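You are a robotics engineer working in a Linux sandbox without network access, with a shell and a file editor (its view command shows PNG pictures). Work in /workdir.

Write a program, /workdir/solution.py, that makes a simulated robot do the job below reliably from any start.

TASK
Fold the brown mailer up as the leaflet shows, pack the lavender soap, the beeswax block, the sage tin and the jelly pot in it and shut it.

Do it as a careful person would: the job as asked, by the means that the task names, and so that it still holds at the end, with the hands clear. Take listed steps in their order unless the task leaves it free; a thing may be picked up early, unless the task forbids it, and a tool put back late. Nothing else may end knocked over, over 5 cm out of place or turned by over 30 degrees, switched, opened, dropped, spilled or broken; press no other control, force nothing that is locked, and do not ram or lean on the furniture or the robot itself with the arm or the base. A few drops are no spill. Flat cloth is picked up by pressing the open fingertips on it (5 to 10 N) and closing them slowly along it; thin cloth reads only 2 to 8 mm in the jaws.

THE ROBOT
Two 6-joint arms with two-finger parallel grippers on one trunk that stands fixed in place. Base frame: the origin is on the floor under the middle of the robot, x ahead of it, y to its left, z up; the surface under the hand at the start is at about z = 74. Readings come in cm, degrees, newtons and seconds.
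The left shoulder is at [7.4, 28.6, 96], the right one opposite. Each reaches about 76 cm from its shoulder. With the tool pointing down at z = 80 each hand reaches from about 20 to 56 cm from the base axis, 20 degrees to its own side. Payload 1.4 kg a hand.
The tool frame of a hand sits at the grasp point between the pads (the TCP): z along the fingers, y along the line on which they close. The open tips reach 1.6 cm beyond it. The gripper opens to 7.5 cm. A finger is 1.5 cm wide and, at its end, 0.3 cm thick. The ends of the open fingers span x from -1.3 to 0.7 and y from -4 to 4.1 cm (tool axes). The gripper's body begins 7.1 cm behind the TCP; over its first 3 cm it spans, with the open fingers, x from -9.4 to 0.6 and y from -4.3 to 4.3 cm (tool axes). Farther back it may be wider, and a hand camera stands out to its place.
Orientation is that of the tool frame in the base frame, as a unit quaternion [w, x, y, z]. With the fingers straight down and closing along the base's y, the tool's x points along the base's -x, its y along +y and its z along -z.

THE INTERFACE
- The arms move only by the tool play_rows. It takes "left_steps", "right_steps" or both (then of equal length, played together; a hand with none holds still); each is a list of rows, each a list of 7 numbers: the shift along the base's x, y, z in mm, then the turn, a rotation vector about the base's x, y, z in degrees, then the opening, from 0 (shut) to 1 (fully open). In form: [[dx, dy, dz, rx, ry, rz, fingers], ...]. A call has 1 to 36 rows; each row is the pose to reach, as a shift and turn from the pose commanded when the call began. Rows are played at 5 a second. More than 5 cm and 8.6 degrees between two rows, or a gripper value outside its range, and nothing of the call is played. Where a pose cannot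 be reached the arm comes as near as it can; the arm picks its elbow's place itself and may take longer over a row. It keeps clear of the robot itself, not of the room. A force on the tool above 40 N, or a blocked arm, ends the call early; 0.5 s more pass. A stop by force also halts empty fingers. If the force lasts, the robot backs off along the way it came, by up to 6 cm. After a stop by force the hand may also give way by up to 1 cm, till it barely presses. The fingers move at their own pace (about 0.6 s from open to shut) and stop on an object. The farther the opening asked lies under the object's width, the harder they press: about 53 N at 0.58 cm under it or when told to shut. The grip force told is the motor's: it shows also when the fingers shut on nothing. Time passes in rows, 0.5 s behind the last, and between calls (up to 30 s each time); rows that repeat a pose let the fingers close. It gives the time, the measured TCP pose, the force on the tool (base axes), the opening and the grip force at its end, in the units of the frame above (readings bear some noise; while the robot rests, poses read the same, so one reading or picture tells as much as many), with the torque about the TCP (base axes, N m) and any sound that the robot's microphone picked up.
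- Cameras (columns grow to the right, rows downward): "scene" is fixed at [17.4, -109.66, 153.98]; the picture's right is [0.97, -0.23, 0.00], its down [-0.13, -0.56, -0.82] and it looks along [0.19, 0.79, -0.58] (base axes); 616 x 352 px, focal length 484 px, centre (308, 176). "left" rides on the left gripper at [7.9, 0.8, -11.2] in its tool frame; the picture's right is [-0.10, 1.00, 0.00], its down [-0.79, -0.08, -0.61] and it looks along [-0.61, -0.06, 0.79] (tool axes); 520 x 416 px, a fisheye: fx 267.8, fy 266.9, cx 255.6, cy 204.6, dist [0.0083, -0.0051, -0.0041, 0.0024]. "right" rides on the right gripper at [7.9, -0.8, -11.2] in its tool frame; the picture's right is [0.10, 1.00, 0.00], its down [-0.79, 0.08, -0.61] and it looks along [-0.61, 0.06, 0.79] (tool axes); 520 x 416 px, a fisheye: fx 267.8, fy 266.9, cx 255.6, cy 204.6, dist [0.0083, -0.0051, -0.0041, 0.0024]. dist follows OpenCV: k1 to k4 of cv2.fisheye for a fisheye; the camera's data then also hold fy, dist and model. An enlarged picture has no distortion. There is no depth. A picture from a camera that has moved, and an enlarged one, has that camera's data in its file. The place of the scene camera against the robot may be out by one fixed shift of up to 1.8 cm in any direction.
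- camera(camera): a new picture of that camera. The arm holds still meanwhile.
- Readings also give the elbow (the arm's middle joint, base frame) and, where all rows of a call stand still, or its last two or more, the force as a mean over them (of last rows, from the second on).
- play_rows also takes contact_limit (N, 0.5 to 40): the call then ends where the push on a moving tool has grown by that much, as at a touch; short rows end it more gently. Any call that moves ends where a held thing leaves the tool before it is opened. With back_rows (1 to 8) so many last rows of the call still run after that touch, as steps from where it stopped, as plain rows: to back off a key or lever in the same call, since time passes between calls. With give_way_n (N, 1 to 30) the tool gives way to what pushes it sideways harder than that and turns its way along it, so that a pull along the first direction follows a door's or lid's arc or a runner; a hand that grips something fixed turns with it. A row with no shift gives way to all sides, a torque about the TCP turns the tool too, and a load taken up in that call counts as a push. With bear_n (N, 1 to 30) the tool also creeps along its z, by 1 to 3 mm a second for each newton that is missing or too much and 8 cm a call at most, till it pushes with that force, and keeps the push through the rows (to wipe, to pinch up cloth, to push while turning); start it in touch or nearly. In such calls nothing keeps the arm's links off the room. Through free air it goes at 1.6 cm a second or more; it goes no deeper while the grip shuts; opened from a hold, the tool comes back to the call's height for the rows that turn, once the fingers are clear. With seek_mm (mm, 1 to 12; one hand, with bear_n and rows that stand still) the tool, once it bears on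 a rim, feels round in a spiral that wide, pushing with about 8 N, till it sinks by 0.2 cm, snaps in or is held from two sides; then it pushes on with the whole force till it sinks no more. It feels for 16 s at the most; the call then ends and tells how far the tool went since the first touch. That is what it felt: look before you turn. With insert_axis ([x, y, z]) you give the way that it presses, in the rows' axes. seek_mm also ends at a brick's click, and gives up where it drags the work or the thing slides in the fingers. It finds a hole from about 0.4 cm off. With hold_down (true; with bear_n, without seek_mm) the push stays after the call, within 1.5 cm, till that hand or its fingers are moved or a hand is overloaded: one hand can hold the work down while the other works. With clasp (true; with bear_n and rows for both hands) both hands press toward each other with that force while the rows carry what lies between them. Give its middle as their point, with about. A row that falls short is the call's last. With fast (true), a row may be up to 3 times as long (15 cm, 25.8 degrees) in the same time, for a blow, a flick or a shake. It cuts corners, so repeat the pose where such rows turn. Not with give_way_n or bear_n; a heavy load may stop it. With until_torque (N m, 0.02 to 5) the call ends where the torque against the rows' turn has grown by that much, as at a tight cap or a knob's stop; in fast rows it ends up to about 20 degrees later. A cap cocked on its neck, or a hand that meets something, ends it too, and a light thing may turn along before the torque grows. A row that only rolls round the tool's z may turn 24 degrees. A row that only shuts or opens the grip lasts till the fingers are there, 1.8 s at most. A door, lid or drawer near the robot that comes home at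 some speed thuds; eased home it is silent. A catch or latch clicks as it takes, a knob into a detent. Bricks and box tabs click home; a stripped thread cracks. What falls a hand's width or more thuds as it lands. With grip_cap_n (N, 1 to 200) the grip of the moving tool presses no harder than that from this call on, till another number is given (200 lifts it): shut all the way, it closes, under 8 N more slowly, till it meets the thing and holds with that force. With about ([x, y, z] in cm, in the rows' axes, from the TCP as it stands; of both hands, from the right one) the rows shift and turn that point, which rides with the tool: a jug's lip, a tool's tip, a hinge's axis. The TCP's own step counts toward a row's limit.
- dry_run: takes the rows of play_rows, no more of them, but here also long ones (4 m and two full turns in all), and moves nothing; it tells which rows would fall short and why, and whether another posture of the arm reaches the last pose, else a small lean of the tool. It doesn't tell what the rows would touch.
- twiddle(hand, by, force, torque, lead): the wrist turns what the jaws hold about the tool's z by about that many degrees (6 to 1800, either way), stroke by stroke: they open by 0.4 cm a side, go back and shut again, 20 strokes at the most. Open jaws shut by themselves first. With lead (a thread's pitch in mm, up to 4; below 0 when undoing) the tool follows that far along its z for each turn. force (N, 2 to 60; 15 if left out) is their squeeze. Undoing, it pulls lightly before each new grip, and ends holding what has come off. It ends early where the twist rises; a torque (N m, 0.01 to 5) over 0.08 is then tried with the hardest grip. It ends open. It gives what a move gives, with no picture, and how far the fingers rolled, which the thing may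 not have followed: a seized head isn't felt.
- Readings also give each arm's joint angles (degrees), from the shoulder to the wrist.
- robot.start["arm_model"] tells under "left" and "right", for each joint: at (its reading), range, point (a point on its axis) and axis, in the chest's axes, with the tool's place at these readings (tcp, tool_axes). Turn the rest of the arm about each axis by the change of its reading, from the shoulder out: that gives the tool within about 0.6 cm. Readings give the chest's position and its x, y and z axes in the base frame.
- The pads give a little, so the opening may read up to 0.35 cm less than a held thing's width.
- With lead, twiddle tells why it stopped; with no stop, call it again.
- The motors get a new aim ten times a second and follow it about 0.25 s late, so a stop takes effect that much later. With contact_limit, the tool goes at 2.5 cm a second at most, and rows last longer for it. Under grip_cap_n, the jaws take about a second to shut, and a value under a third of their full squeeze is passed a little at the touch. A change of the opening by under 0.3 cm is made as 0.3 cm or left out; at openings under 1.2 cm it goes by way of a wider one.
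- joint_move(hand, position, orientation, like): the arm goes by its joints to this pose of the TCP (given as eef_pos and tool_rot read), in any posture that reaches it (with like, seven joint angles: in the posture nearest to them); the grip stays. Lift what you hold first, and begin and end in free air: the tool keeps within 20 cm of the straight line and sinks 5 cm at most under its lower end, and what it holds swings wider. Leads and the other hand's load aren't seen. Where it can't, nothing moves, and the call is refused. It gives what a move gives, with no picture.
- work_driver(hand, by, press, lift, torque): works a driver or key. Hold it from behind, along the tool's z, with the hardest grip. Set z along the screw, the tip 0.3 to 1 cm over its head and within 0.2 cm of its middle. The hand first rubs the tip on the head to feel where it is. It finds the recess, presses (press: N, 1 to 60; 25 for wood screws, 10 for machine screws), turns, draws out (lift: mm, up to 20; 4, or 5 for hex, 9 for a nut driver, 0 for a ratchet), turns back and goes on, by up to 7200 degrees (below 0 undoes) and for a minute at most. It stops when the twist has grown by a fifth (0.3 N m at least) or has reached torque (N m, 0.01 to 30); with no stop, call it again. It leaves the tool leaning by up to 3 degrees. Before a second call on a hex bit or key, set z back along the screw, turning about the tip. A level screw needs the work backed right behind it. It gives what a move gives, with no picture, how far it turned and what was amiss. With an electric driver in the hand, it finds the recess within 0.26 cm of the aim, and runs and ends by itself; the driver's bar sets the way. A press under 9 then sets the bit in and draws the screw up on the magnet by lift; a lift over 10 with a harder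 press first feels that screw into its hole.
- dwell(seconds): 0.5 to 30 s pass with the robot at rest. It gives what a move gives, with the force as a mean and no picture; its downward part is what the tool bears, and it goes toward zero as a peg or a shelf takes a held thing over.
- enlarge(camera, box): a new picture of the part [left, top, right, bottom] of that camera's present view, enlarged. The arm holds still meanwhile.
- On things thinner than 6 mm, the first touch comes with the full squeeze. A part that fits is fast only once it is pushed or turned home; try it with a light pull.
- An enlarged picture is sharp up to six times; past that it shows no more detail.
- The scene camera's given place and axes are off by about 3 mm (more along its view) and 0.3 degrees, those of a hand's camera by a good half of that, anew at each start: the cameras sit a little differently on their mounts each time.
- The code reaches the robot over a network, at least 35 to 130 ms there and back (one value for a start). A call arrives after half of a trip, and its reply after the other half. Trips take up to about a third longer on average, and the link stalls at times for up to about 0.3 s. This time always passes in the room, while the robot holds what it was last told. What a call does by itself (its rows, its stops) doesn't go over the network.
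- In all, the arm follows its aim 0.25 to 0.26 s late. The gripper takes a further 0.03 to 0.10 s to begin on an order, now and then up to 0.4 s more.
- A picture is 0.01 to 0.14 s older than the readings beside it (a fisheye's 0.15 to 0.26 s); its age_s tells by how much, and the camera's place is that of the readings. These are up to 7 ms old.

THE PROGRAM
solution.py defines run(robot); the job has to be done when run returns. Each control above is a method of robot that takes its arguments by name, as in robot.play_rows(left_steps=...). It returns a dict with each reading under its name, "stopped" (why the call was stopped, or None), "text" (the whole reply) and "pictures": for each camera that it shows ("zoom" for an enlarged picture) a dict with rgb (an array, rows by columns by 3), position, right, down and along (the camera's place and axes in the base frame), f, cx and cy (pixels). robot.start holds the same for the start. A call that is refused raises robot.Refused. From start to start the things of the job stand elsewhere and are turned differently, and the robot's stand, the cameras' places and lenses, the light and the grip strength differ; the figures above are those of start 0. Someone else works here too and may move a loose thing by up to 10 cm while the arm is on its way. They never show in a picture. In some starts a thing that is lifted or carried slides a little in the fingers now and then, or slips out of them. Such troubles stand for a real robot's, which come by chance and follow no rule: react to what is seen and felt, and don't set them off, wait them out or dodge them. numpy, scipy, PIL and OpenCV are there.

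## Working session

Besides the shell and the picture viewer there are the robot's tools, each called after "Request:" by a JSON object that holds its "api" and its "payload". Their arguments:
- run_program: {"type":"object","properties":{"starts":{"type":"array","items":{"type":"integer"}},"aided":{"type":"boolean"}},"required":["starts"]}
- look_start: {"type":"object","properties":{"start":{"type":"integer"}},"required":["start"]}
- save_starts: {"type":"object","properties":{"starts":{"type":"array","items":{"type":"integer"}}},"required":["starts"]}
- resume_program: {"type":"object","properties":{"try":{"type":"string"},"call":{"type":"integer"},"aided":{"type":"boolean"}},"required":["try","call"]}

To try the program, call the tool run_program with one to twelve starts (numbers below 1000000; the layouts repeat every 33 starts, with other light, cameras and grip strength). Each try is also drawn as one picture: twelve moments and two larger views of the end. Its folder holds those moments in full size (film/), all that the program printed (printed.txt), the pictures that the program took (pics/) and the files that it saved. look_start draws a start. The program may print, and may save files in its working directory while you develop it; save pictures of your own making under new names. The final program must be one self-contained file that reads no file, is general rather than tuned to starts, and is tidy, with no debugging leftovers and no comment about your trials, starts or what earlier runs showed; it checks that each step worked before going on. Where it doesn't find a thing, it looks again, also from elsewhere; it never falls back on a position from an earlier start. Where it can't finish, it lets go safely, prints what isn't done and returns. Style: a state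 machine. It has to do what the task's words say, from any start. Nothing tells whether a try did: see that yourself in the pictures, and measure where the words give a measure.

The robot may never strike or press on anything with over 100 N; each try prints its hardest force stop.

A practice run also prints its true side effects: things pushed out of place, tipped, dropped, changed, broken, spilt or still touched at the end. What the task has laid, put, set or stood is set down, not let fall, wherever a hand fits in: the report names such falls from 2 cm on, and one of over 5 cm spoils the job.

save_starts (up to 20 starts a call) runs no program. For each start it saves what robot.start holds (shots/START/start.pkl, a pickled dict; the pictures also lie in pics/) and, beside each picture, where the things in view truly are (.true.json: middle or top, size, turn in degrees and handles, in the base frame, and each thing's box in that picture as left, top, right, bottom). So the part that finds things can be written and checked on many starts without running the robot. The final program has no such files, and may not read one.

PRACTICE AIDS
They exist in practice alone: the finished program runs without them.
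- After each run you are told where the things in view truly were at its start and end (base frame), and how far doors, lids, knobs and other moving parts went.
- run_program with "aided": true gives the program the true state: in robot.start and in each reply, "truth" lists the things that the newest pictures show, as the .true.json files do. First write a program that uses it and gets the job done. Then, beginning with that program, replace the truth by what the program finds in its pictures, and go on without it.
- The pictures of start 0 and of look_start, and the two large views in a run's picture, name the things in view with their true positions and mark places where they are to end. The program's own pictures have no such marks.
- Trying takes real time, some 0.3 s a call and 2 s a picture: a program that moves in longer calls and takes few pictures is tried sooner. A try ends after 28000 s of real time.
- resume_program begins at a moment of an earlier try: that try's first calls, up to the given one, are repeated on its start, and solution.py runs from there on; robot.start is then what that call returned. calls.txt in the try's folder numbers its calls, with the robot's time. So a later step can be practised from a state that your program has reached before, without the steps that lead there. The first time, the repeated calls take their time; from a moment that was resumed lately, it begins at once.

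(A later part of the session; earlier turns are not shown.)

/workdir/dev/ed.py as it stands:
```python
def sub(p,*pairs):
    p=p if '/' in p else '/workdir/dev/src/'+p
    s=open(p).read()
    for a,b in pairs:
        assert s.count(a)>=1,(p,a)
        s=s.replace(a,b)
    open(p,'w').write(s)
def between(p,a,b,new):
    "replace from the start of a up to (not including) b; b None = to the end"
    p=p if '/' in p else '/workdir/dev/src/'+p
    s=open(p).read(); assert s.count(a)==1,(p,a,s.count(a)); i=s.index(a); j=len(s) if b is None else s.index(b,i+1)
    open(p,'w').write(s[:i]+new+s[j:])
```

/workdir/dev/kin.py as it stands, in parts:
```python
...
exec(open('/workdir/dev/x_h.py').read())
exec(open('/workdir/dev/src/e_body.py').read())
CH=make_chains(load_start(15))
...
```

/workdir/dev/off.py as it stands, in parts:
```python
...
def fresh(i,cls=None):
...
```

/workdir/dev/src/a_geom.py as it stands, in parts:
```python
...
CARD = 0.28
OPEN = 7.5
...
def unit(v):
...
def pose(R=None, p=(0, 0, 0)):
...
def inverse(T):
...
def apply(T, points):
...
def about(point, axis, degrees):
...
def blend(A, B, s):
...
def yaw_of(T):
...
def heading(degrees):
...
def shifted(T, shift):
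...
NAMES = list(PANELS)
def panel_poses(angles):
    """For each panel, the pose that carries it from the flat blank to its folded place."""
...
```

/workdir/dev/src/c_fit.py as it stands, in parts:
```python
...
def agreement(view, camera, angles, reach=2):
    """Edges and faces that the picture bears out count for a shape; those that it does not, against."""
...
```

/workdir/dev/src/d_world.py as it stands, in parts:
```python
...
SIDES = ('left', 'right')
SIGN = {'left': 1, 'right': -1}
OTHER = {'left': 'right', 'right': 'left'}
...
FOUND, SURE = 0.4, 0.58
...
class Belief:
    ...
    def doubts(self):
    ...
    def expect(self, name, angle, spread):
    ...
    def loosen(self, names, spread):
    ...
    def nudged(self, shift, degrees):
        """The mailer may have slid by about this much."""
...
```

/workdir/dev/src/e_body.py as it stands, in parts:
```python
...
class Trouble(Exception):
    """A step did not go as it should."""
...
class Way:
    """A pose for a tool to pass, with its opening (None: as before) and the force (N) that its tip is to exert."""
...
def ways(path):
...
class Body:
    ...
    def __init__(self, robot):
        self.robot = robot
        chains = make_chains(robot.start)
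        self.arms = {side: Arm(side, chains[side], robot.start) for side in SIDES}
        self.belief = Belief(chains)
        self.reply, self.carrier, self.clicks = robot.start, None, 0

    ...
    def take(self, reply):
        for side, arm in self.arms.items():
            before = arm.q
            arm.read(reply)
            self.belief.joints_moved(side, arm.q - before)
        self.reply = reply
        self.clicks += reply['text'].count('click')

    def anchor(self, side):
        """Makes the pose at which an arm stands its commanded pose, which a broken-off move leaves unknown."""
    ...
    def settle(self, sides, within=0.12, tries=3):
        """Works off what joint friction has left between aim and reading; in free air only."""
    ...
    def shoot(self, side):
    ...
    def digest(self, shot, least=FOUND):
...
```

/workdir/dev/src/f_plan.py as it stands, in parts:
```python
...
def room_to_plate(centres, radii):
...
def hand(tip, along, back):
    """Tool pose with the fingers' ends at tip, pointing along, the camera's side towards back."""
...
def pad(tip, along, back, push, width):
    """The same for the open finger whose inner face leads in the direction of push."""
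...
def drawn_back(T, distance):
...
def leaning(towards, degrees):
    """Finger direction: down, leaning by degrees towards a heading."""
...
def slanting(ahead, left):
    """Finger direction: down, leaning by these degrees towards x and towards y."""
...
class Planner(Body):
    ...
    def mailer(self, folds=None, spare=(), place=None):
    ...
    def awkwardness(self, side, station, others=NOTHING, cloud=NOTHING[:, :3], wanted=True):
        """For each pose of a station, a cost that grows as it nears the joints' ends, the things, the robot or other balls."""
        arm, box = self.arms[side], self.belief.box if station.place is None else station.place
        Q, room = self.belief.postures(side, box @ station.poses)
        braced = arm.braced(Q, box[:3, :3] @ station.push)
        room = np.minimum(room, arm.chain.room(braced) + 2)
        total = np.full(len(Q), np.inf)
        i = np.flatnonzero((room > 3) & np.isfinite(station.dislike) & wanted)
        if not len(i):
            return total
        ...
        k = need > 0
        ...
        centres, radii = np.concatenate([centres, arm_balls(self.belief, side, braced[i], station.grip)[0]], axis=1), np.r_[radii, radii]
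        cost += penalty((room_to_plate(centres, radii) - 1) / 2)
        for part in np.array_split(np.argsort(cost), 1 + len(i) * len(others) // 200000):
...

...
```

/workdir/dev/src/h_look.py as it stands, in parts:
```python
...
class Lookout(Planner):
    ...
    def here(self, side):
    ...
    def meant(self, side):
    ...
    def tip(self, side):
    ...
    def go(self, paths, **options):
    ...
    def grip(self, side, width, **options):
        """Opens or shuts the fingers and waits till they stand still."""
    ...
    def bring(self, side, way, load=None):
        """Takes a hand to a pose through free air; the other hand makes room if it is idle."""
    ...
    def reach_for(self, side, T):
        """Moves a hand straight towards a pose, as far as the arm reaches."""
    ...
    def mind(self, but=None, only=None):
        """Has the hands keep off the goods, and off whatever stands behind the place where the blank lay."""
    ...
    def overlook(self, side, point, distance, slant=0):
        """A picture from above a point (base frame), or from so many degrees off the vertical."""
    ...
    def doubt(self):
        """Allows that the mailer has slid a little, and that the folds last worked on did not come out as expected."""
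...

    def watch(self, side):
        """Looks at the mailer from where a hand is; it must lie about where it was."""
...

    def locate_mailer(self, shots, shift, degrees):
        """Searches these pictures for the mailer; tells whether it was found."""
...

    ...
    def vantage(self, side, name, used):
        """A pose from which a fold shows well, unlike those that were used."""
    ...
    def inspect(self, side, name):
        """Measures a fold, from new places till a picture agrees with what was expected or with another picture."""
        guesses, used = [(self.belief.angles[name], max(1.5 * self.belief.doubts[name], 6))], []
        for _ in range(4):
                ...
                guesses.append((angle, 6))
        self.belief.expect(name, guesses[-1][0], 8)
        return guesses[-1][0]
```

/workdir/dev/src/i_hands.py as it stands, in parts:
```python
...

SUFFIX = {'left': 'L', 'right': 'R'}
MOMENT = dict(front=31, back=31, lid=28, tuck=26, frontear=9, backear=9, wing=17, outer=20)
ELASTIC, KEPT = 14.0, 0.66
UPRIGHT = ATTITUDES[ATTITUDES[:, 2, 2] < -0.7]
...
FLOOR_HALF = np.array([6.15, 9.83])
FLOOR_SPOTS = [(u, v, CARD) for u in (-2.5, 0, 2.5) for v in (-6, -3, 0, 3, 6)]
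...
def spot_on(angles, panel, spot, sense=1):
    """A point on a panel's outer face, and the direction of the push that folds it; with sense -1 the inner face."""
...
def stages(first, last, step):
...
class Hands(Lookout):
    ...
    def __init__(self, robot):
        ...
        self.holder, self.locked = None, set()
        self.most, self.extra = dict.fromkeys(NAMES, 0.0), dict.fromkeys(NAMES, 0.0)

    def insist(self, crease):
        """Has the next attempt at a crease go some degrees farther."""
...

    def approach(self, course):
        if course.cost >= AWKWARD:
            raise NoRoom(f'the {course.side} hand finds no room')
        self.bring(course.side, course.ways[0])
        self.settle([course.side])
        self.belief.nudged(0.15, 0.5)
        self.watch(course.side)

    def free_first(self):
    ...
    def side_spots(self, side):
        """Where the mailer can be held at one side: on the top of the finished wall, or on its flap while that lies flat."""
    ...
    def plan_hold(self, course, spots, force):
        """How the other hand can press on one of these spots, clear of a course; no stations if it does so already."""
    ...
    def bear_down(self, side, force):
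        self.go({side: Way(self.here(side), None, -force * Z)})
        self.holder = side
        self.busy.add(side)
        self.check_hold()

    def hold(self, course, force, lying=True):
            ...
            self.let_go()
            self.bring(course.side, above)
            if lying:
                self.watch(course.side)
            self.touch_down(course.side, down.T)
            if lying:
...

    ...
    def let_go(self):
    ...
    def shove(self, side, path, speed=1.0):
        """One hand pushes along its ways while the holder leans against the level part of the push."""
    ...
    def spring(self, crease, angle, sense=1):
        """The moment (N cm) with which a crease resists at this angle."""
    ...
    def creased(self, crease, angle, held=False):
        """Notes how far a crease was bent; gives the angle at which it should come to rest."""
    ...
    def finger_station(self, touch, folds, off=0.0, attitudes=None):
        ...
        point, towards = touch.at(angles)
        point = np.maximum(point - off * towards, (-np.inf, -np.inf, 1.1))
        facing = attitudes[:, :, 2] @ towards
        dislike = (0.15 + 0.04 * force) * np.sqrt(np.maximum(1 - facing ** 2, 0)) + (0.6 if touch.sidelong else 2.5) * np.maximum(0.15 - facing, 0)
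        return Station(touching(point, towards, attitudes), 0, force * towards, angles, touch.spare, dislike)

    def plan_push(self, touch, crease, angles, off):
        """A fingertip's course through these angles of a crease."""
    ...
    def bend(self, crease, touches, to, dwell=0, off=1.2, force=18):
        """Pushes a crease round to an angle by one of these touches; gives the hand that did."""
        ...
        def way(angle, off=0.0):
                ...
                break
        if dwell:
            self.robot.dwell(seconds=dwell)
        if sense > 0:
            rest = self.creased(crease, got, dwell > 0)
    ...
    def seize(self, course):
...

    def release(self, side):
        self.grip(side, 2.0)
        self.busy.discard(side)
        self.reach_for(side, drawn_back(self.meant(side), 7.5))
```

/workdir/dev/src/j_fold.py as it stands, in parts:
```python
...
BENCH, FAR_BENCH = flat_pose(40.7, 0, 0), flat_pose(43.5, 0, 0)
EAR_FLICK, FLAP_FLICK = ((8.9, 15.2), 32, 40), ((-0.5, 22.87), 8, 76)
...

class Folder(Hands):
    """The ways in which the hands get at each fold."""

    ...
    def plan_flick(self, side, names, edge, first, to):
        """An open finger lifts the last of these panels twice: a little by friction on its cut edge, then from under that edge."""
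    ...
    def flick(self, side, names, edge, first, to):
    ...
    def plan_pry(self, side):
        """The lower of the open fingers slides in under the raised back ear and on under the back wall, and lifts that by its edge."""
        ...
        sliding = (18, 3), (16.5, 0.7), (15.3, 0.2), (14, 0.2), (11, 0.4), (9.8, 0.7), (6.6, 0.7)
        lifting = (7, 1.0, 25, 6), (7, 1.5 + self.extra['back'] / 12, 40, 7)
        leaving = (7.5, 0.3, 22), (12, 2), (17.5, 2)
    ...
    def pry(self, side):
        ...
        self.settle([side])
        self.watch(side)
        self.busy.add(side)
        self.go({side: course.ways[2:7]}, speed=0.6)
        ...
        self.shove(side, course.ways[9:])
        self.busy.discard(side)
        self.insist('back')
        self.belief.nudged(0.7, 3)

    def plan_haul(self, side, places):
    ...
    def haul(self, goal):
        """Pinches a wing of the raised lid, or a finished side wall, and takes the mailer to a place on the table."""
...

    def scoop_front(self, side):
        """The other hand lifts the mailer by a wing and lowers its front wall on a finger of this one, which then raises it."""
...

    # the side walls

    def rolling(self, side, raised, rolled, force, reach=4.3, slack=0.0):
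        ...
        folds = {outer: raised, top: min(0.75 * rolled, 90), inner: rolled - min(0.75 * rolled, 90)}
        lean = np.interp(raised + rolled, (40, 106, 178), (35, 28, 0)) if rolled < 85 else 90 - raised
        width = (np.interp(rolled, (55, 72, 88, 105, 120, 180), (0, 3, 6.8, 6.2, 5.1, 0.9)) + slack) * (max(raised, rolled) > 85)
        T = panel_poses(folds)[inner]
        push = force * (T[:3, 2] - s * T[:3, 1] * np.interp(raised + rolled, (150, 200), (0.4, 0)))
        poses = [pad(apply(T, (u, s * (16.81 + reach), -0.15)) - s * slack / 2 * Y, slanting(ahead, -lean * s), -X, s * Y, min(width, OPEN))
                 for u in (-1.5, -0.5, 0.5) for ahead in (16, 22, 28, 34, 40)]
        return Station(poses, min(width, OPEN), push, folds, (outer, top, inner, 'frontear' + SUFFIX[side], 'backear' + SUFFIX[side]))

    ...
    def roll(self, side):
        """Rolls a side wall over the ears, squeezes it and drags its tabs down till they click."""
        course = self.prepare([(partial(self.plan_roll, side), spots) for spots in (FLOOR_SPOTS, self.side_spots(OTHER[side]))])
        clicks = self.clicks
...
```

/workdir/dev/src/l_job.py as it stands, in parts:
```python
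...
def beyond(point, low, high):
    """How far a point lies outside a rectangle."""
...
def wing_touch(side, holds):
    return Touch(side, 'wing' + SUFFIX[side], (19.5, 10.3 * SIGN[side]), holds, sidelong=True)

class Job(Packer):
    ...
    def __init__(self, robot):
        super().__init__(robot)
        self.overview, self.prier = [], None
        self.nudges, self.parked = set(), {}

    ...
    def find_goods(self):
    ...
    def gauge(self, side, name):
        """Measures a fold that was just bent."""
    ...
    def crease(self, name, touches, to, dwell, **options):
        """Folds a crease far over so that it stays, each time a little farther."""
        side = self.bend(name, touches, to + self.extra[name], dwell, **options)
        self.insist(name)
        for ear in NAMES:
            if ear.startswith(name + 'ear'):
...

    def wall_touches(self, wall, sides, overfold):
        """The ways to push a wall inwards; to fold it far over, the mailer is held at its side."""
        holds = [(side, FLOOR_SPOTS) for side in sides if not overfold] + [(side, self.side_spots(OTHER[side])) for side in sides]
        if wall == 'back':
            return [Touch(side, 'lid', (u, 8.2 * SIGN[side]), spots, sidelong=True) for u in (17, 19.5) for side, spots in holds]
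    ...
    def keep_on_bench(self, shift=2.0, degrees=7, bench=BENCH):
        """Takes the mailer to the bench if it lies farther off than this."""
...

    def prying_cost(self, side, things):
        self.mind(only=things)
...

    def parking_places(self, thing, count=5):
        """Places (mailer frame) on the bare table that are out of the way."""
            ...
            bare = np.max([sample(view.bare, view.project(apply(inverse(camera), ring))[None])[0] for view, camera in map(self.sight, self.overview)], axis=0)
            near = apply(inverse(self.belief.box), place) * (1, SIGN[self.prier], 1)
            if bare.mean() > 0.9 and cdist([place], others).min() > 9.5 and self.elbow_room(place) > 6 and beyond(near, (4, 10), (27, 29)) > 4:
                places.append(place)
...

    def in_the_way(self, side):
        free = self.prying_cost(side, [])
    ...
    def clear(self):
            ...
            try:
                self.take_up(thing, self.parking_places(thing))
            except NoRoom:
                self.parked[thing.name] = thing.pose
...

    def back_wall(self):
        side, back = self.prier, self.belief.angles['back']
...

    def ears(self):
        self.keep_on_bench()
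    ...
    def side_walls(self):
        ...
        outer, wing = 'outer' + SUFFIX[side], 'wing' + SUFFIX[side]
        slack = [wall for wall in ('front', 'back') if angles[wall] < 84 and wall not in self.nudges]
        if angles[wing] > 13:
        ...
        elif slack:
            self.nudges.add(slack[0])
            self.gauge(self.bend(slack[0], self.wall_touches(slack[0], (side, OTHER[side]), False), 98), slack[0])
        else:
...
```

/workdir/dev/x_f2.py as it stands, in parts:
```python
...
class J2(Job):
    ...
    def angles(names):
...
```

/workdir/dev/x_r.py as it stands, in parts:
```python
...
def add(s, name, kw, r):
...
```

```bash
cd /workdir/dev; python3 - <<'E'
from ed import *
sub('c_fit.py',('LAM=[0]\n',''),('LAM[0]','0.06'))
sub('e_body.py',("self.reply, self.carrier, self.clicks = robot.start, None, 0","self.reply, self.carrier, self.clicks, self.plate_margin = robot.start, None, 0, 1.0"),
("""        self.clicks += reply['text'].count('click')
""","""        self.clicks += reply['text'].count('click')
        self.plate_margin = min(self.plate_margin + 0.7 * ("robot's body" in reply['text']), 2.4)
"""))
sub('f_plan.py',("(room_to_plate(centres, radii) - 1) / 2","(room_to_plate(centres, radii) - self.plate_margin) / 2"))
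between('h_look.py','    def watch(self, side):','    def locate_mailer','''    def glance(self, side):
        """Looks at the mailer from where a hand is; gives the picture, or None if that does not show it about where it was."""
        shot = self.shoot(side)
        share = self.digest(shot)
        if share is None or share >= FOUND:
            return shot
        self.doubt()
        return shot if (self.digest(shot, SURE) or 0) >= SURE else None

    def watch(self, side):
        shot = self.glance(side)
        if not shot:
            raise Trouble('the mailer is not where it was')
        return shot

    def arrive(self, side, way):
        """Takes a hand to a pose and looks at the mailer from there, or from above if it shows badly from there."""
        self.bring(side, way)
        self.settle([side])
        if not self.glance(side):
            if (self.digest(self.overlook(side, self.belief.box[:3, 3], 32, 25), SURE) or 0) < SURE:
                raise Trouble('the mailer is not where it was')
            self.bring(side, way)
            self.settle([side])

''')
between('h_look.py','        guesses, used = [','        self.belief.expect(name, guesses[-1][0], 8)','''        guesses, used, misses = [(self.belief.angles[name], max(1.5 * self.belief.doubts[name], 6))], [], 0
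        for _ in range(4):
            used.append(self.vantage(side, name, used))
            self.bring(side, Way(used[-1], 0))
            self.belief.expect(name, guesses[0][0], 35)
            misses += not self.glance(side)
            if misses > 1:
                raise Trouble('the mailer is not where it was')
            angle = self.belief.angles[name]
            if self.belief.doubts[name] < 6:
                if any(abs(angle - guess) < within for guess, within in guesses):
                    return angle
                guesses.append((angle, 6))
''')
sub('h_look.py',("max(1.5 * self.belief.doubts[name], 6))]","np.clip(1.5 * self.belief.doubts[name], 6, 15))]"))
sub('i_hands.py',("""        self.bring(course.side, course.ways[0])
        self.settle([course.side])
        self.belief.nudged(0.15, 0.5)
        self.watch(course.side)
""","""        self.belief.nudged(0.15, 0.5)
        self.arrive(course.side, course.ways[0])
"""),
("""        self.go({side: Way(self.here(side), None, -force * Z)})
        self.holder = side
""","""        if not self.go({side: Way(self.here(side), None, -force * Z)}):
            raise Trouble(f'the {side} hand cannot bear down on the mailer')
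        self.holder = side
"""),
("""            self.bring(course.side, above)
            if lying:
                self.watch(course.side)
""","""            (self.arrive if lying else self.bring)(course.side, above)
"""),
("""            self.busy.discard(side)
            self.go({side: [self.here(side), shifted(self.here(side), 3 * Z)]}, speed=1.2)
""","""            self.busy.discard(side)
            self.go({side: [self.here(side), shifted(self.here(side), 3 * Z)]}, speed=1.2)
            self.belief.loosen([wall for wall in WALLS if self.belief.angles[wall] > 50], 2.5)
"""),
("SUFFIX = {'left': 'L', 'right': 'R'}\n","SUFFIX = {'left': 'L', 'right': 'R'}\nWALLS = ('front', 'back')\n"),
("(-np.inf, -np.inf, 1.1))","(-np.inf, -np.inf, 0.9 if touch.sidelong else 1.1))"),
("""np.maximum(0.15 - facing, 0)
""","""np.maximum(0.15 - facing, 0)
        dislike += (np.maximum(-0.45 - facing, 0) / 0.15) ** 2
"""),
("""        if dwell:
            self.robot.dwell(seconds=dwell)
""","""        for waited in range(0, dwell, 30):
            self.robot.dwell(seconds=min(dwell - waited, 30))
"""),
("""    def release(self, side):
        self.grip(side, 2.0)
        self.busy.discard(side)
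        self.reach_for(side, drawn_back(self.meant(side), 7.5))""","""    def release(self, side, distance=7.5):
        self.grip(side, 2.0)
        self.busy.discard(side)
        self.reach_for(side, drawn_back(self.meant(side), distance))"""))
between('j_fold.py','    def scoop_front(self, side):','    # the side walls','''    def drape_front(self, side):
        """The other hand lifts the mailer by a wing, and lowers its front wall on the finger that this one slips under it."""
        other, box = OTHER[side], self.belief.box
        tilt = np.clip(self.belief.angles['back'] - 77, 0, 12)
        low = rocked(tilt)
        high = shifted(low, (5.2 + 18.5 * np.sin(np.radians(15 - tilt))) * Z)
        course = self.plan_haul(other, [box @ high, box @ low])
        self.approach(course)
        self.seize(course)
        T = self.here(other)
        self.go({other: high @ T}, speed=1.0)
        self.go({side: scooping(side, (-9.2, 1.5))}, speed=0.8)
        self.settle([side], 0.2, 2)
        self.go({other: low @ T}, speed=0.8)
        self.release(other, 10)
        self.belief.loosen(['back', course.panel], 7)

    def scoop_front(self, side):
        """A finger gets under the front wall and, as the other hand presses the floor down, raises it."""
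        s, other = SIGN[side], OTHER[side]

        def raising(angle):
            point, towards = spot_on({'front': angle}, 'front', (-11.15, 0))
            if angle < 47:
                point = spot_on({'front': angle}, 'front', (-12.38, 0))[0] + np.interp(angle, (20, 47), (3, 1.23)) * leaning(0, 43)
                towards = unit(towards + 0.4 * X)
            return scooping(side, point[::2], np.interp(angle, (60, 140), (43, 48)), np.interp(angle, (25, 50), (6, 2.4)),
                            self.spring('front', angle) / 4.7 * towards)

        self.let_go()
        self.arrive(side, scooping(side, (-15.5, 3.5), 40))
        self.go({side: scooping(side, (-15, 1.5), 40)}, speed=1.0)
        self.busy.add(side)
        if self.belief.angles['front'] < 24:
            self.drape_front(side)
        T = hand((0.8, -3.8 * s, CARD + 0.25), slanting(3, 21 * s), heading(-110 * s))
        self.cloud = np.vstack([self.cloud] + [self.mailer(spare=['floor'], place=self.belief.box @ rocked(tilt)) for tilt in (8, 16, 24)])
        self.belief.expect('front', 45, 12)
        self.bring(other, Way(shifted(T, 4 * Z), 0))
        self.mind()
        self.settle([other], 0.3)
        self.go({other: T}, speed=0.7)
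        self.go({other: Way(T, None, -12 * Z)}, speed=0.7)
        self.bear_down(other, 28)
        self.belief.nudged(1.0, 4)
        self.glance(side)
        self.shove(side, [raising(a) for a in (40, 50, 60, 75, 90, 105, 115, 125)], speed=0.8)
        self.robot.dwell(seconds=5)
        self.shove(side, [raising(a) for a in (105, 85, 70, 55)])
        self.reach_for(side, shifted(self.meant(side), (-2.5, 0, 3)))
        self.busy.discard(side)
        self.belief.expect('front', self.creased('front', 115), 12)
        self.belief.nudged(1.3, 6)
        self.let_go()

''')
sub('j_fold.py',('''class Folder(Hands):''','''def rocked(degrees):
    """The motion of the mailer as it rocks back on the crease of its back wall."""
    return about((FLOOR_HALF[0], 0, 0), Y, degrees)


def scooping(side, tip, lean=43, width=OPEN, push=(0, 0, 0)):
    """The lower of a hand's open fingers before the front wall, with its tip at (x, z)."""
    s = SIGN[side]
    return Way(pad((tip[0], 6.5 * s, tip[1]), leaning(-15 * s, lean), heading(75 * s), X, width), width, push)


class Folder(Hands):'''),
("""if rolled < 85 else 90 - raised
""","""if rolled < 85 else 1.3 * (90 - raised)
"""),
("""        push = force * (T[:3, 2] - s * T[:3, 1] * np.interp(raised + rolled, (150, 200), (0.4, 0)))
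""","""        push = force * (T[:3, 2] - s * T[:3, 1] * np.interp(raised + rolled, (150, 200), (0.4, 0)))
        if rolled >= 85 and raised < 90:
            push = force * panel_poses(folds)[outer][:3, 2]
"""),
("for spots in (FLOOR_SPOTS, self.side_spots(OTHER[side]))])","for spots in (self.side_spots(OTHER[side]), FLOOR_SPOTS)])"))
sub('l_job.py',("(19.5, 10.3 * SIGN[side]), holds","(19.8, 11.4 * SIGN[side]), holds"),
("self.overview, self.prier = [], None\n        self.nudges, self.parked = set(), {}","self.overview, self.roles, self.parked = [], {}, {}\n        self.nudges = []"),
("""        self.watch(side)
        angle = self.inspect(side, name)""","""        self.glance(side)
        angle = self.inspect(side, name)"""),
("""    def wall_touches(self, wall, sides, overfold):
        \"\"\"The ways to push a wall inwards; to fold it far over, the mailer is held at its side.\"\"\"
        holds = [(side, FLOOR_SPOTS) for side in sides if not overfold] + [(side, self.side_spots(OTHER[side])) for side in sides]
""","""    def wall_touches(self, wall, sides):
        \"\"\"The ways to push a wall inwards while the mailer is held at its side.\"\"\"
        holds = [(side, self.side_spots(OTHER[side])) for side in sides]
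"""))
between('l_job.py','    def prying_cost(self','    def parking_places','''    def hindrances(self, role, side, things):
        """What it costs a hand to pry the back wall off the table or to push it on, and which of these goods are in its way."""
        def cost(goods):
            self.mind(only=goods)
            if role == 'pry':
                return max(self.plan_flick(side, ['backear' + SUFFIX[side]], *EAR_FLICK).cost, self.plan_pry(side).cost)
            return self.plan_push(wing_touch(side, []), 'back', stages(16, 110, 30), 4).cost + 0.15 * (side != self.roles['pry'])

        free = cost([])
        things = [thing for thing in things if cost([thing]) > free + 0.3]
        self.mind()
        return free + 0.2 * len(things), things

    def elbow_room(self, place):
        """How far a place is from the way of the mailer to the bench, and from the hands there."""
        stops = [blend(self.belief.box, FAR_BENCH, s) for s in np.linspace(0, 1, 7)] + [BENCH]
        swept = [apply(inverse(stop), place) for stop in stops]
        room = [beyond(point, -half, half) + 3.5 - i / 2 for i, point in enumerate(swept) for half in np.array([(12.5, 15.3), (6.3, 23.2)])]
        return min(room + [beyond(point, *corners) for point in swept[-2:] for corners in (((-2, -25), (5, 25)), ((-16, -18), (13, 18)))])

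''')
sub('l_job.py',("""            near = apply(inverse(self.belief.box), place) * (1, SIGN[self.prier], 1)
""","""            near = min(beyond(apply(inverse(self.belief.box), place) * (1, SIGN[side], 1), (4, 10), (27, 29)) for side in self.roles.values())
"""),("and beyond(near, (4, 10), (27, 29)) > 4:","and near > 4:"))
between('l_job.py','    def in_the_way(self','            try:\n                self.take_up','''    def in_the_way(self):
        """Shares the first steps out between the hands; gives the goods that have to be set aside."""
        loose = [thing for thing in self.things if thing.pose is not self.parked.get(thing.name)]
        blocking = [thing for thing in loose if self.elbow_room(thing.pose[:3, 3]) < 5]
        for role in ('pry', 'push'):
            plans = {side: self.hindrances(role, side, [thing for thing in loose if thing not in blocking])
                     for side in SIDES if self.roles.get(role, side) == side}
            self.roles[role] = min(plans, key=lambda side: plans[side][0])
            blocking += plans[self.roles[role]][1]
        return blocking

    def clear(self):
        """Sets aside the goods that lie where the mailer or the hands must go."""
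        if not self.carried:
            self.find_goods()
            thing = max(self.in_the_way(), key=lambda thing: abs(thing.pose[1, 3]), default=None)
            if not thing:
                return 'back_wall'
''')
between('l_job.py','    def back_wall(self):','    def ears(self):','''    def stands(self, wall):
        """Whether a wall stands upright enough; a little less will do after each attempt."""
        return self.belief.angles[wall] > 88 - 2.5 * self.attempts[wall]

    def back_wall(self):
        back = self.belief.angles['back']
        side = self.roles['pry' if back < 12 else 'push']
        ear = 'backear' + SUFFIX[side]
        if back < 12 and self.belief.angles[ear] < 6:
            self.flick(side, [ear], *EAR_FLICK)
            self.gauge(side, ear)
            return 'back_wall'
        if back < 12:
            self.pry(side)
        elif back < 30:
            self.bend('back', [wing_touch(side, FLOOR_SPOTS)], 85, 5, off=4, force=28)
            self.attempts['back'] = 0
        elif not self.stands('back'):
            try:
                side = self.crease('back', self.wall_touches('back', (side, OTHER[side])), 150, 60, off=3, force=28)
            except NoRoom:
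                self.haul(blend(self.belief.box, BENCH, 0.45))
                return 'back_wall'
        else:
            return 'front_wall'
        self.belief.loosen([ear, 'wing' + SUFFIX[side]], 6)
        self.belief.loosen(['lid'], 3)
        self.gauge(side, 'back')
        return 'back_wall'

    def front_wall(self):
        if self.belief.angles['front'] < 40:
            self.keep_on_bench(1.7, 8, FAR_BENCH)
            side = OTHER[self.roles['push']]
            self.scoop_front(side)
        elif not self.stands('front'):
            self.keep_on_bench()
            side = self.crease('front', self.wall_touches('front', self.free_first()), 149, 60, force=28)
        else:
            return 'ears'
        self.gauge(side, 'front')
        return 'front_wall'

''')
sub('l_job.py',("slack = [wall for wall in ('front', 'back') if angles[wall] < 84 and wall not in self.nudges]","slack = [wall for wall in WALLS if angles[wall] < (86, 84, 0)[self.nudges.count(wall)]]"),
("self.nudges.add(slack[0])","self.nudges.append(slack[0])"),("(side, OTHER[side]), False), 98)","(side, OTHER[side])), 98)"),
("""touches, to + self.extra[name], dwell, **options)
        self.insist(name)
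""","""touches, to + min(4 * self.attempts[name], 10), dwell, **options)
        self.attempts[name] += 1
"""))
sub('j_fold.py',("1.5 + self.extra['back'] / 12","1.5 + min(self.attempts['back'] / 2, 1)"),("self.insist('back')","self.attempts['back'] += 1"))
between('i_hands.py','        self.most, self.extra =','    def approach','''        self.most, self.attempts = dict.fromkeys(NAMES, 0.0), dict.fromkeys(NAMES, 0)

''')
E
python3 build.py x_t.py x_r.py; grep -n "^PANELS\|^NAMES" -A2 src/a_geom.py | head; grep -n "def make_panels" -A26 src/a_geom.py | cut -c1-200
```

```text
NO ATTRIBUTE scene
139:PANELS = make_panels()
140:NAMES = list(PANELS)
141-
142-
113:def make_panels():
114-    """name: (parent, point on the crease, axis of the fold, outline)."""
115-    panels = {
116-        'floor': (None, (0, 0), X, mirrored([(-6.15, 9.83), (6.15, 9.83)])),
117-        'front': ('floor', (-6.15, 0), Y, mirrored([(-11.35, .3), (-11.7, .8), (-12.38, 1.05), (-12.38, 9.5), (-6.15, 9.5)])),
118-        'back': ('floor', (6.15, 0), -Y, mirrored([(6.15, 9.5), (12.42, 9.5)])),
119-        'lid': ('back', (12.42, 0), -Y, mirrored([(12.42, 8.72), (24.38, 8.72)])),
120-        'tuck': ('lid', (24.38, 0), -Y, mirrored([(24.38, 8.15), (27.7, 8.15), (28.75, 7.85), (29.55, 7.05), (29.85, 6.0)])),
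121-    }
122-    ear = [(12.2, 9.5), (12.0, 12.75), (10.63, 15.2), (6.9, 15.2), (6.48, 14.75), (6.48, 9.5)]
123-    wing = [(12.65, 8.72), (12.8, 9.4), (13.2, 10.4), (14.1, 11.55), (15.3, 12.55), (17.7, 14.0), (21.75, 14.0), (23.6, 8.72)]
124-    inner = [(-5.85, 16.81), (-5.55, 22.87), (-4.4, 22.87), (-4.2, 23.17), (-2.2, 23.17), (-2.0, 22.87),
125-             (2.0, 22.87), (2.2, 23.17), (4.2, 23.17), (4.4, 22.87), (5.55, 22.87), (5.85, 16.81)]
126-    for side, s in (('L', 1), ('R', -1)):
127-        for name, parent, crease, outline in (
128-                ('outer' + side, 'floor', 9.83, [(-6.25, 9.83), (-6.25, 16.12), (6.25, 16.12), (6.25, 9.83)]),
129-                ('top' + side, 'outer' + side, 16.12, [(-5.87, 16.12), (-5.87, 16.81), (5.87, 16.81), (5.87, 16.12)]),
130-                ('inner' + side, 'top' + side, 16.81, inner),
131-                ('frontear' + side, 'front', 9.5, [(-u, v) for u, v in ear]),
132-                ('backear' + side, 'back', 9.5, ear),
133-                ('wing' + side, 'lid', 8.72, wing)):
134-            panels[name] = (parent, (0, s * crease), s * X, [(u, s * v) for u, v in outline])
135-    return {name: (parent, np.array([*crease, CARD / 2]), axis, np.array(outline, float))
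136-            for name, (parent, crease, axis, outline) in panels.items()}
137-
138-
139-PANELS = make_panels()
```

```bash
cd /workdir/dev; python3 - <<'E'
from ed import *
sub('j_fold.py',("self.shove(side, [raising(a) for a in (40, 50, 60, 75, 90, 105, 115, 125)], speed=0.8)","self.shove(side, [scooping(side, (-9.2, 1.5))] + [raising(a) for a in (40, 50, 60, 75, 90, 105, 115, 125)], speed=0.8)"))
E
cat > o11.py <<'E'
from off import *
import multiprocessing as mp
def one(i):
    b=fresh(i,Job); b.far_end=b.mailer()[:,0].max(); b.mind(); t=time.process_time()
    n=len(b.in_the_way()); t=time.process_time()-t; free(b)
    out='%2d x%2d y%3d yaw%4d %s%s n%d t%d'%(i,*b.belief.box[:2,3],yaw_of(b.belief.box),b.roles['pry'][0],b.roles['push'][0],n,t)
    for s in SIDES:
        c=b.plan_push(wing_touch(s,[]),'back',stages(16,85,24),4)
        out+=' | pry %.1f push %.1f'%(min(b.hindrances('pry',s,[])[0],9),min(c.cost,9))
        if c.cost<3: out+=' ah %d hold %.1f'%(np.degrees(np.arctan2(c.ways[1].T[0,2],-c.ways[1].T[2,2])),b.plan_hold(c,FLOOR_SPOTS,28).cost)
    return out
if __name__=='__main__':
    for l in mp.Pool(2).map(one,range(33)): print(l)
E
time python3 o11.py
```

```text
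 0 x39 y-10 yaw  17 ll n2 t1 | pry 0.2 push 0.6 ah -20 hold 0.2 | pry 0.8 push 9.0
 1 x43 y  6 yaw  -5 rr n0 t2 | pry 0.2 push 1.8 ah 50 hold 0.2 | pry 0.2 push 1.0 ah 20 hold 0.3
 2 x43 y -7 yaw   8 ll n1 t1 | pry 0.3 push 0.9 ah 20 hold 0.2 | pry 0.4 push 1.8 ah 50 hold 0.3
 3 x33 y  5 yaw -28 rr n2 t1 | pry 0.6 push 2.0 ah 50 hold 0.2 | pry 0.7 push 0.6 ah -20 hold 0.6
 4 x36 y  2 yaw -29 rr n2 t1 | pry 0.9 push 9.0 | pry 0.5 push 0.6 ah -20 hold 0.5
 5 x44 y  0 yaw -28 rr n2 t1 | pry 9.0 push 9.0 | pry 0.2 push 0.6 ah -20 hold 0.5
 6 x40 y -5 yaw  -3 ll n2 t2 | pry 0.2 push 1.1 ah 29 hold 0.2 | pry 0.2 push 1.0 ah 20 hold 0.3
 7 x36 y  0 yaw   4 rl n2 t1 | pry 0.2 push 0.8 ah 10 hold 0.2 | pry 0.2 push 1.1 ah 29 hold 0.3
 8 x45 y -6 yaw -21 rr n3 t1 | pry 2.8 push 9.0 | pry 0.2 push 0.8 ah 0 hold 0.3
 9 x38 y  7 yaw   6 ll n3 t1 | pry 0.2 push 0.9 ah 20 hold 0.2 | pry 0.2 push 1.2 ah 29 hold 0.3
10 x35 y  4 yaw -28 rr n0 t2 | pry 0.6 push 4.0 | pry 0.6 push 0.6 ah -20 hold 0.6
11 x44 y  5 yaw  35 ll n1 t1 | pry 0.3 push 0.6 ah -20 hold 0.2 | pry 9.0 push 9.0
12 x28 y  0 yaw  25 rl n2 t1 | pry 8.9 push 0.6 ah -20 hold 0.8 | pry 0.2 push 1.8 ah 40 hold 0.3
13 x35 y -8 yaw -16 lr n4 t1 | pry 0.2 push 1.5 ah 40 hold 0.2 | pry 0.2 push 0.7 ah -10 hold 0.3
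14 x43 y  1 yaw   8 ll n1 t1 | pry 0.2 push 0.9 ah 20 hold 0.2 | pry 0.6 push 1.8 ah 50 hold 0.3
15 x34 y  0 yaw   0 ll n1 t2 | pry 0.2 push 0.9 ah 10 hold 0.2 | pry 0.2 push 0.8 ah 10 hold 0.3
16 x45 y-11 yaw  32 ll n2 t1 | pry 0.2 push 0.6 ah -20 hold 0.2 | pry 9.0 push 9.0
17 x43 y -4 yaw  -2 ll n2 t1 | pry 0.2 push 1.4 ah 40 hold 0.2 | pry 0.2 push 1.4 ah 40 hold 0.3
18 x37 y -1 yaw -35 rr n2 t1 | pry 1.7 push 9.0 | pry 0.6 push 0.6 ah -20 hold 0.5
19 x40 y  0 yaw  11 ll n2 t1 | pry 0.2 push 0.8 ah 10 hold 0.2 | pry 0.2 push 1.8 ah 50 hold 0.3
20 x38 y -3 yaw  10 ll n2 t1 | pry 0.2 push 0.8 ah 0 hold 0.2 | pry 0.2 push 1.4 ah 40 hold 0.3
21 x45 y-14 yaw -26 rr n3 t1 | pry 9.0 push 9.0 | pry 0.2 push 0.8 ah 10 hold 0.3
22 x39 y  3 yaw -14 rr n2 t1 | pry 0.4 push 1.8 ah 50 hold 0.2 | pry 0.2 push 0.7 ah -10 hold 0.3
23 x35 y-15 yaw -22 rr n3 t1 | pry 1.5 push 2.6 ah 50 hold 0.2 | pry 0.2 push 0.7 ah -10 hold 0.3
24 x32 y -7 yaw -15 lr n3 t1 | pry 0.2 push 1.1 ah 29 hold 0.2 | pry 0.3 push 0.6 ah -20 hold 0.5
25 x35 y 16 yaw-114 ll n2 t0 | pry 9.0 push 9.0 | pry 9.0 push 9.0
26 x42 y  3 yaw -27 rr n2 t1 | pry 1.7 push 9.0 | pry 0.3 push 0.6 ah -20 hold 0.5
27 x32 y  0 yaw -11 lr n1 t2 | pry 0.2 push 1.1 ah 29 hold 0.2 | pry 0.3 push 0.6 ah -20 hold 0.6
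28 x32 y  0 yaw -16 lr n1 t1 | pry 0.2 push 1.4 ah 40 hold 0.2 | pry 0.3 push 0.6 ah -20 hold 0.6
29 x27 y  7 yaw  11 rl n2 t1 | pry 0.3 push 0.6 ah -20 hold 0.3 | pry 0.2 push 1.0 ah 20 hold 0.4
30 x33 y  4 yaw  -8 lr n2 t1 | pry 0.2 push 1.1 ah 29 hold 0.2 | pry 0.2 push 0.7 ah -10 hold 0.4
31 x39 y  7 yaw -18 rr n2 t1 | pry 0.4 push 1.8 ah 50 hold 0.2 | pry 0.2 push 0.6 ah -20 hold 0.4
32 x41 y -7 yaw  13 ll n1 t1 | pry 0.2 push 0.8 ah 0 hold 0.2 | pry 0.4 push 2.0 ah 50 hold 0.3
real	1m31.123s
user	2m42.526s
sys	0m1.377s
```

```bash
cd /workdir/dev; python3 build.py x_t.py x_r.py
```

```text
NO ATTRIBUTE scene
```

Request:
{"api": "run_program", "payload": {"starts": [1,3,5,10,11,12,13,17,21,23], "aided": true}}

```text
start 1: the program ran to its end; ended at 692 s after 273 calls; force stops 0; side effects: none; picture: runs/088_start1/film.png
truly, at the start (base frame, cm): brown mailer middle [43.4, 6.8, 74.1], turned -96.0 degrees; lavender soap middle [63.7, -29.2, 75.2], turned -145.0 degrees; brown mailer inside top [43.8, 6.8, 74.3], turned -96.0 degrees; beeswax block middle [59.9, 27.2, 75.0], turned 84.0 degrees; sage tin middle [56.0, 44.8, 75.2], turned -67.0 degrees; jelly pot middle [35.3, -32.6, 75.9], turned 13.0 degrees; brown mailer left inner wall middle [45.5, 26.6, 74.1], turned to 0.0 degrees (shut 90.0, open 0.0); brown mailer left wall top middle [45.1, 23.2, 74.1], turned to 0.0 degrees (shut 90.0, open 0.0); brown mailer left front ear middle [35.6, 19.9, 74.1], turned to -0.0 degrees (shut 90.0, open 0.0); brown mailer left outer wall middle [44.8, 19.7, 74.1], turned to 0.0 degrees (shut 90.0, open 0.0); brown mailer right inner wall middle [41.3, -13.0, 74.1], turned to 0.0 degrees (shut 90.0, open 0.0)
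truly, at the end (base frame, cm): brown mailer middle [49.3, 1.4, 74.1], turned -108.0 degrees; lavender soap middle [63.7, -29.2, 75.2], turned -145.0 degrees; brown mailer inside top [49.7, 1.3, 74.3], turned -108.0 degrees; beeswax block middle [61.9, 26.9, 75.0], turned 94.0 degrees; sage tin middle [57.3, 46.4, 75.2], turned -62.0 degrees; jelly pot middle [35.3, -32.6, 75.9], turned 13.0 degrees; brown mailer right lid wing middle [51.3, -10.9, 86.5], turned to 6.7 degrees (shut 90.0, open 0.0); brown mailer right back ear middle [53.0, -11.9, 77.4], turned to -43.6 degrees (shut 90.0, open 0.0); brown mailer right inner wall middle [43.1, -17.5, 74.3], turned to 0.6 degrees (shut 90.0, open 0.0); brown mailer right wall top middle [44.2, -14.3, 74.2], turned to 2.0 degrees (shut 90.0, open 0.0); brown mailer right outer wall middle [45.3, -11.0, 74.2], turned to 0.0 degrees (shut 90.0, open 0.0); brown mailer lid middle [55.0, -0.5, 86.4], turned to -12.6 degrees (shut 90.0, open 0.0); brown mailer tuck flap middle [55.9, -0.8, 95.1], turned to -1.2 degrees (shut 90.0, open 0.0); brown mailer right front ear middle [37.0, -7.4, 75.3], turned to 0.4 degrees (shut 90.0, open 0.0); brown mailer back wall middle [54.8, -0.4, 77.3], turned to 96.9 degrees (shut 90.0, open 0.0); brown mailer front wall middle [40.7, 4.2, 75.3], turned to 21.8 degrees (shut 90.0, open 0.0)
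truly, parts that move: brown mailer left inner wall turns from 90 (shut) to 0 (open) degrees: 0 at the start, -0.1 to 0.2 on the way, -0.1 at the end; brown mailer left wall top turns from 90 (shut) to 0 (open) degrees: 0 at the start, 0 to 1 on the way, 0.1 at the end; brown mailer left front ear turns from 90 (shut) to 0 (open) degrees: -0 at the start, -0 to 1.4 on the way, 0.2 at the end; brown mailer left outer wall turns from 90 (shut) to 0 (open) degrees: 0 at the start, 0 to 3.4 on the way, -0 at the end; brown mailer right inner wall turns from 90 (shut) to 0 (open) degrees: 0 at the start, 0 to 3.4 on the way, 0.6 at the end; brown mailer front wall turns from 90 (shut) to 0 (open) degrees: 0 at the start, 0 to 43.1 on the way, 21.8 at the end; brown mailer right front ear turns from 90 (shut) to 0 (open) degrees: -0 at the start, -0 to 1.1 on the way, 0.4 at the end; brown mailer right outer wall turns from 90 (shut) to 0 (open) degrees: 0 at the start, -0.2 to 7.8 on the way, 0 at the end
front_wall: the mailer is not where it was
front_wall: the right hand slid off the mailer

start 3: the program ran to its end; ended at 1458 s after 564 calls; force stops 0; side effects: gift box is still touched; picture: runs/088_start3/film.png
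truly, at the start (base frame, cm): brown mailer middle [33.7, 5.3, 74.1], turned -118.0 degrees; lavender soap middle [52.6, -24.4, 75.2], turned 95.0 degrees; brown mailer inside top [34.1, 5.1, 74.3], turned -118.0 degrees; beeswax block middle [30.3, 33.9, 75.0], turned -141.0 degrees; sage tin middle [59.8, 21.9, 75.2], turned -174.0 degrees; jelly pot middle [35.0, -25.0, 75.9], turned -19.0 degrees; brown mailer left front ear middle [31.4, 20.4, 74.1], turned to -0.0 degrees (shut 90.0, open 0.0); brown mailer front wall middle [25.5, 9.7, 74.1], turned to 0.0 degrees (shut 90.0, open 0.0); brown mailer left outer wall middle [39.9, 16.8, 74.1], turned to 0.0 degrees (shut 90.0, open 0.0); brown mailer left wall top middle [41.5, 19.8, 74.1], turned to 0.0 degrees (shut 90.0, open 0.0); brown mailer left inner wall middle [43.1, 22.9, 74.1], turned to 0.0 degrees (shut 90.0, open 0.0); brown mailer left back ear middle [47.6, 11.8, 74.1], turned to 0.0 degrees (shut 90.0, open 0.0); brown mailer right front ear middle [19.9, -1.2, 74.1], turned to -0.0 degrees (shut 90.0, open 0.0); brown mailer back wall middle [41.9, 0.9, 74.1], turned to -0.0 degrees (shut 90.0, open 0.0); brown mailer right outer wall middle [27.6, -6.2, 74.1], turned to 0.0 degrees (shut 90.0, open 0.0); brown mailer right wall top middle [25.9, -9.2, 74.1], turned to 0.0 degrees (shut 90.0, open 0.0)
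truly, at the end (base frame, cm): brown mailer middle [42.6, -3.1, 74.1], turned -107.0 degrees; brown mailer inside top [43.0, -3.2, 74.3], turned -107.0 degrees; beeswax block middle [30.3, 33.9, 75.0], turned -141.0 degrees; sage tin middle [59.7, 21.6, 75.2], turned -174.0 degrees; brown mailer right inner wall middle [40.0, -11.9, 77.3], turned to 85.7 degrees (shut 90.0, open 0.0); brown mailer front wall middle [36.7, -1.4, 77.3], turned to 90.9 degrees (shut 90.0, open 0.0); brown mailer back wall middle [48.5, -4.9, 77.3], turned to 88.8 degrees (shut 90.0, open 0.0); brown mailer right outer wall middle [39.8, -12.6, 77.3], turned to 89.6 degrees (shut 90.0, open 0.0); brown mailer left inner wall middle [46.7, 10.8, 79.0], turned to 10.8 degrees (shut 90.0, open 0.0); brown mailer right wall top middle [39.9, -12.3, 80.4], turned to 93.7 degrees (shut 90.0, open 0.0); brown mailer left lid wing middle [51.0, 5.9, 86.5], turned to 0.4 degrees (shut 90.0, open 0.0); brown mailer left wall top middle [47.1, 12.1, 75.8], turned to 92.2 degrees (shut 90.0, open 0.0); brown mailer left front ear middle [42.0, 6.9, 77.1], turned to 91.2 degrees (shut 90.0, open 0.0); brown mailer lid middle [47.9, -4.7, 86.4], turned to 8.6 degrees (shut 90.0, open 0.0); brown mailer left outer wall middle [46.3, 9.3, 74.8], turned to 12.3 degrees (shut 90.0, open 0.0); brown mailer left back ear middle [48.6, 5.0, 77.2], turned to 88.5 degrees (shut 90.0, open 0.0)
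truly, parts that move: brown mailer left front ear turns from 90 (shut) to 0 (open) degrees: -0 at the start, -68.4 to 151.9 on the way, 91.2 at the end; brown mailer front wall turns from 90 (shut) to 0 (open) degrees: 0 at the start, 0 to 159.4 on the way, 90.9 at the end; brown mailer left outer wall turns from 90 (shut) to 0 (open) degrees: 0 at the start, -0.1 to 90.4 on the way, 12.3 at the end; brown mailer left wall top turns from 90 (shut) to 0 (open) degrees: 0 at the start, 0 to 156.2 on the way, 92.2 at the end; brown mailer left inner wall turns from 90 (shut) to 0 (open) degrees: 0 at the start, -0.1 to 25.8 on the way, 10.8 at the end; brown mailer left back ear turns from 90 (shut) to 0 (open) degrees: 0 at the start, -16 to 148.1 on the way, 88.5 at the end; brown mailer right front ear turns from 90 (shut) to 0 (open) degrees: -0 at the start, -68.4 to 156.8 on the way, 89.6 at the end; brown mailer back wall turns from 90 (shut) to 0 (open) degrees: -0 at the start, -0 to 88.8 on the way, 88.8 at the end
side_walls: the mailer is not where it was

start 5: the program ran to its end; ended at 1435 s after 546 calls; force stops 0; side effects: gift box is still touched; picture: runs/088_start5/film.png
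truly, at the start (base frame, cm): brown mailer middle [44.5, -0.9, 74.1], turned -118.0 degrees; lavender soap middle [62.5, -34.5, 75.2], turned 167.0 degrees; brown mailer inside top [44.9, -1.1, 74.3], turned -118.0 degrees; beeswax block middle [68.6, 11.3, 75.0], turned 4.0 degrees; sage tin middle [38.1, 23.1, 75.2], turned 159.0 degrees; jelly pot middle [38.3, -37.3, 75.9], turned -58.0 degrees; brown mailer front wall middle [36.3, 3.4, 74.1], turned to 0.0 degrees (shut 90.0, open 0.0); brown mailer right front ear middle [30.7, -7.5, 74.1], turned to -0.0 degrees (shut 90.0, open 0.0); brown mailer right inner wall middle [35.3, -18.6, 74.1], turned to 0.0 degrees (shut 90.0, open 0.0); brown mailer right wall top middle [36.9, -15.6, 74.1], turned to 0.0 degrees (shut 90.0, open 0.0); brown mailer right outer wall middle [38.5, -12.5, 74.1], turned to 0.0 degrees (shut 90.0, open 0.0); brown mailer left front ear middle [42.0, 14.2, 74.1], turned to -0.0 degrees (shut 90.0, open 0.0); brown mailer right back ear middle [47.0, -16.0, 74.1], turned to 0.0 degrees (shut 90.0, open 0.0); brown mailer left outer wall middle [50.5, 10.6, 74.1], turned to 0.0 degrees (shut 90.0, open 0.0); brown mailer left wall top middle [52.1, 13.7, 74.1], turned to 0.0 degrees (shut 90.0, open 0.0); brown mailer back wall middle [52.8, -5.2, 74.1], turned to -0.0 degrees (shut 90.0, open 0.0)
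truly, at the end (base frame, cm): brown mailer middle [41.9, -3.9, 74.1], turned -106.0 degrees; lavender soap middle [44.9, -44.5, 75.2], turned 159.0 degrees; beeswax block middle [68.6, 11.3, 75.0], turned 4.0 degrees; sage tin middle [44.5, 33.2, 75.2], turned -167.0 degrees; jelly pot middle [38.3, -37.3, 75.9], turned -58.0 degrees; brown mailer right inner wall middle [39.3, -12.7, 77.3], turned to 85.4 degrees (shut 90.0, open 0.0); brown mailer right outer wall middle [39.1, -13.4, 77.3], turned to 89.6 degrees (shut 90.0, open 0.0); brown mailer back wall middle [47.8, -5.7, 77.3], turned to 88.9 degrees (shut 90.0, open 0.0); brown mailer front wall middle [35.9, -2.1, 77.3], turned to 88.4 degrees (shut 90.0, open 0.0); brown mailer right wall top middle [39.2, -13.0, 80.4], turned to 93.9 degrees (shut 90.0, open 0.0); brown mailer left wall top middle [46.4, 11.3, 76.0], turned to 92.7 degrees (shut 90.0, open 0.0); brown mailer left inner wall middle [45.9, 9.7, 78.9], turned to 14.7 degrees (shut 90.0, open 0.0); brown mailer lid middle [47.2, -5.5, 86.4], turned to 7.4 degrees (shut 90.0, open 0.0); brown mailer left outer wall middle [45.5, 8.5, 74.9], turned to 13.6 degrees (shut 90.0, open 0.0); brown mailer left back ear middle [47.9, 4.3, 77.2], turned to 88.9 degrees (shut 90.0, open 0.0); brown mailer left front ear middle [41.2, 6.2, 77.2], turned to 89.5 degrees (shut 90.0, open 0.0)
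truly, parts that move: brown mailer front wall turns from 90 (shut) to 0 (open) degrees: 0 at the start, 0 to 148.3 on the way, 88.4 at the end; brown mailer right front ear turns from 90 (shut) to 0 (open) degrees: -0 at the start, -27.8 to 156 on the way, 89.5 at the end; brown mailer right inner wall turns from 90 (shut) to 0 (open) degrees: 0 at the start, 0 to 110.9 on the way, 85.4 at the end; brown mailer right wall top turns from 90 (shut) to 0 (open) degrees: 0 at the start, 0 to 94.2 on the way, 93.9 at the end; brown mailer right outer wall turns from 90 (shut) to 0 (open) degrees: 0 at the start, -0.1 to 90.4 on the way, 89.6 at the end; brown mailer left front ear turns from 90 (shut) to 0 (open) degrees: -0 at the start, -27.8 to 149.8 on the way, 89.5 at the end; brown mailer right back ear turns from 90 (shut) to 0 (open) degrees: 0 at the start, -16.3 to 153.3 on the way, 89.5 at the end; brown mailer left outer wall turns from 90 (shut) to 0 (open) degrees: 0 at the start, -0.1 to 57.1 on the way, 13.6 at the end
side_walls: the mailer is not where it was

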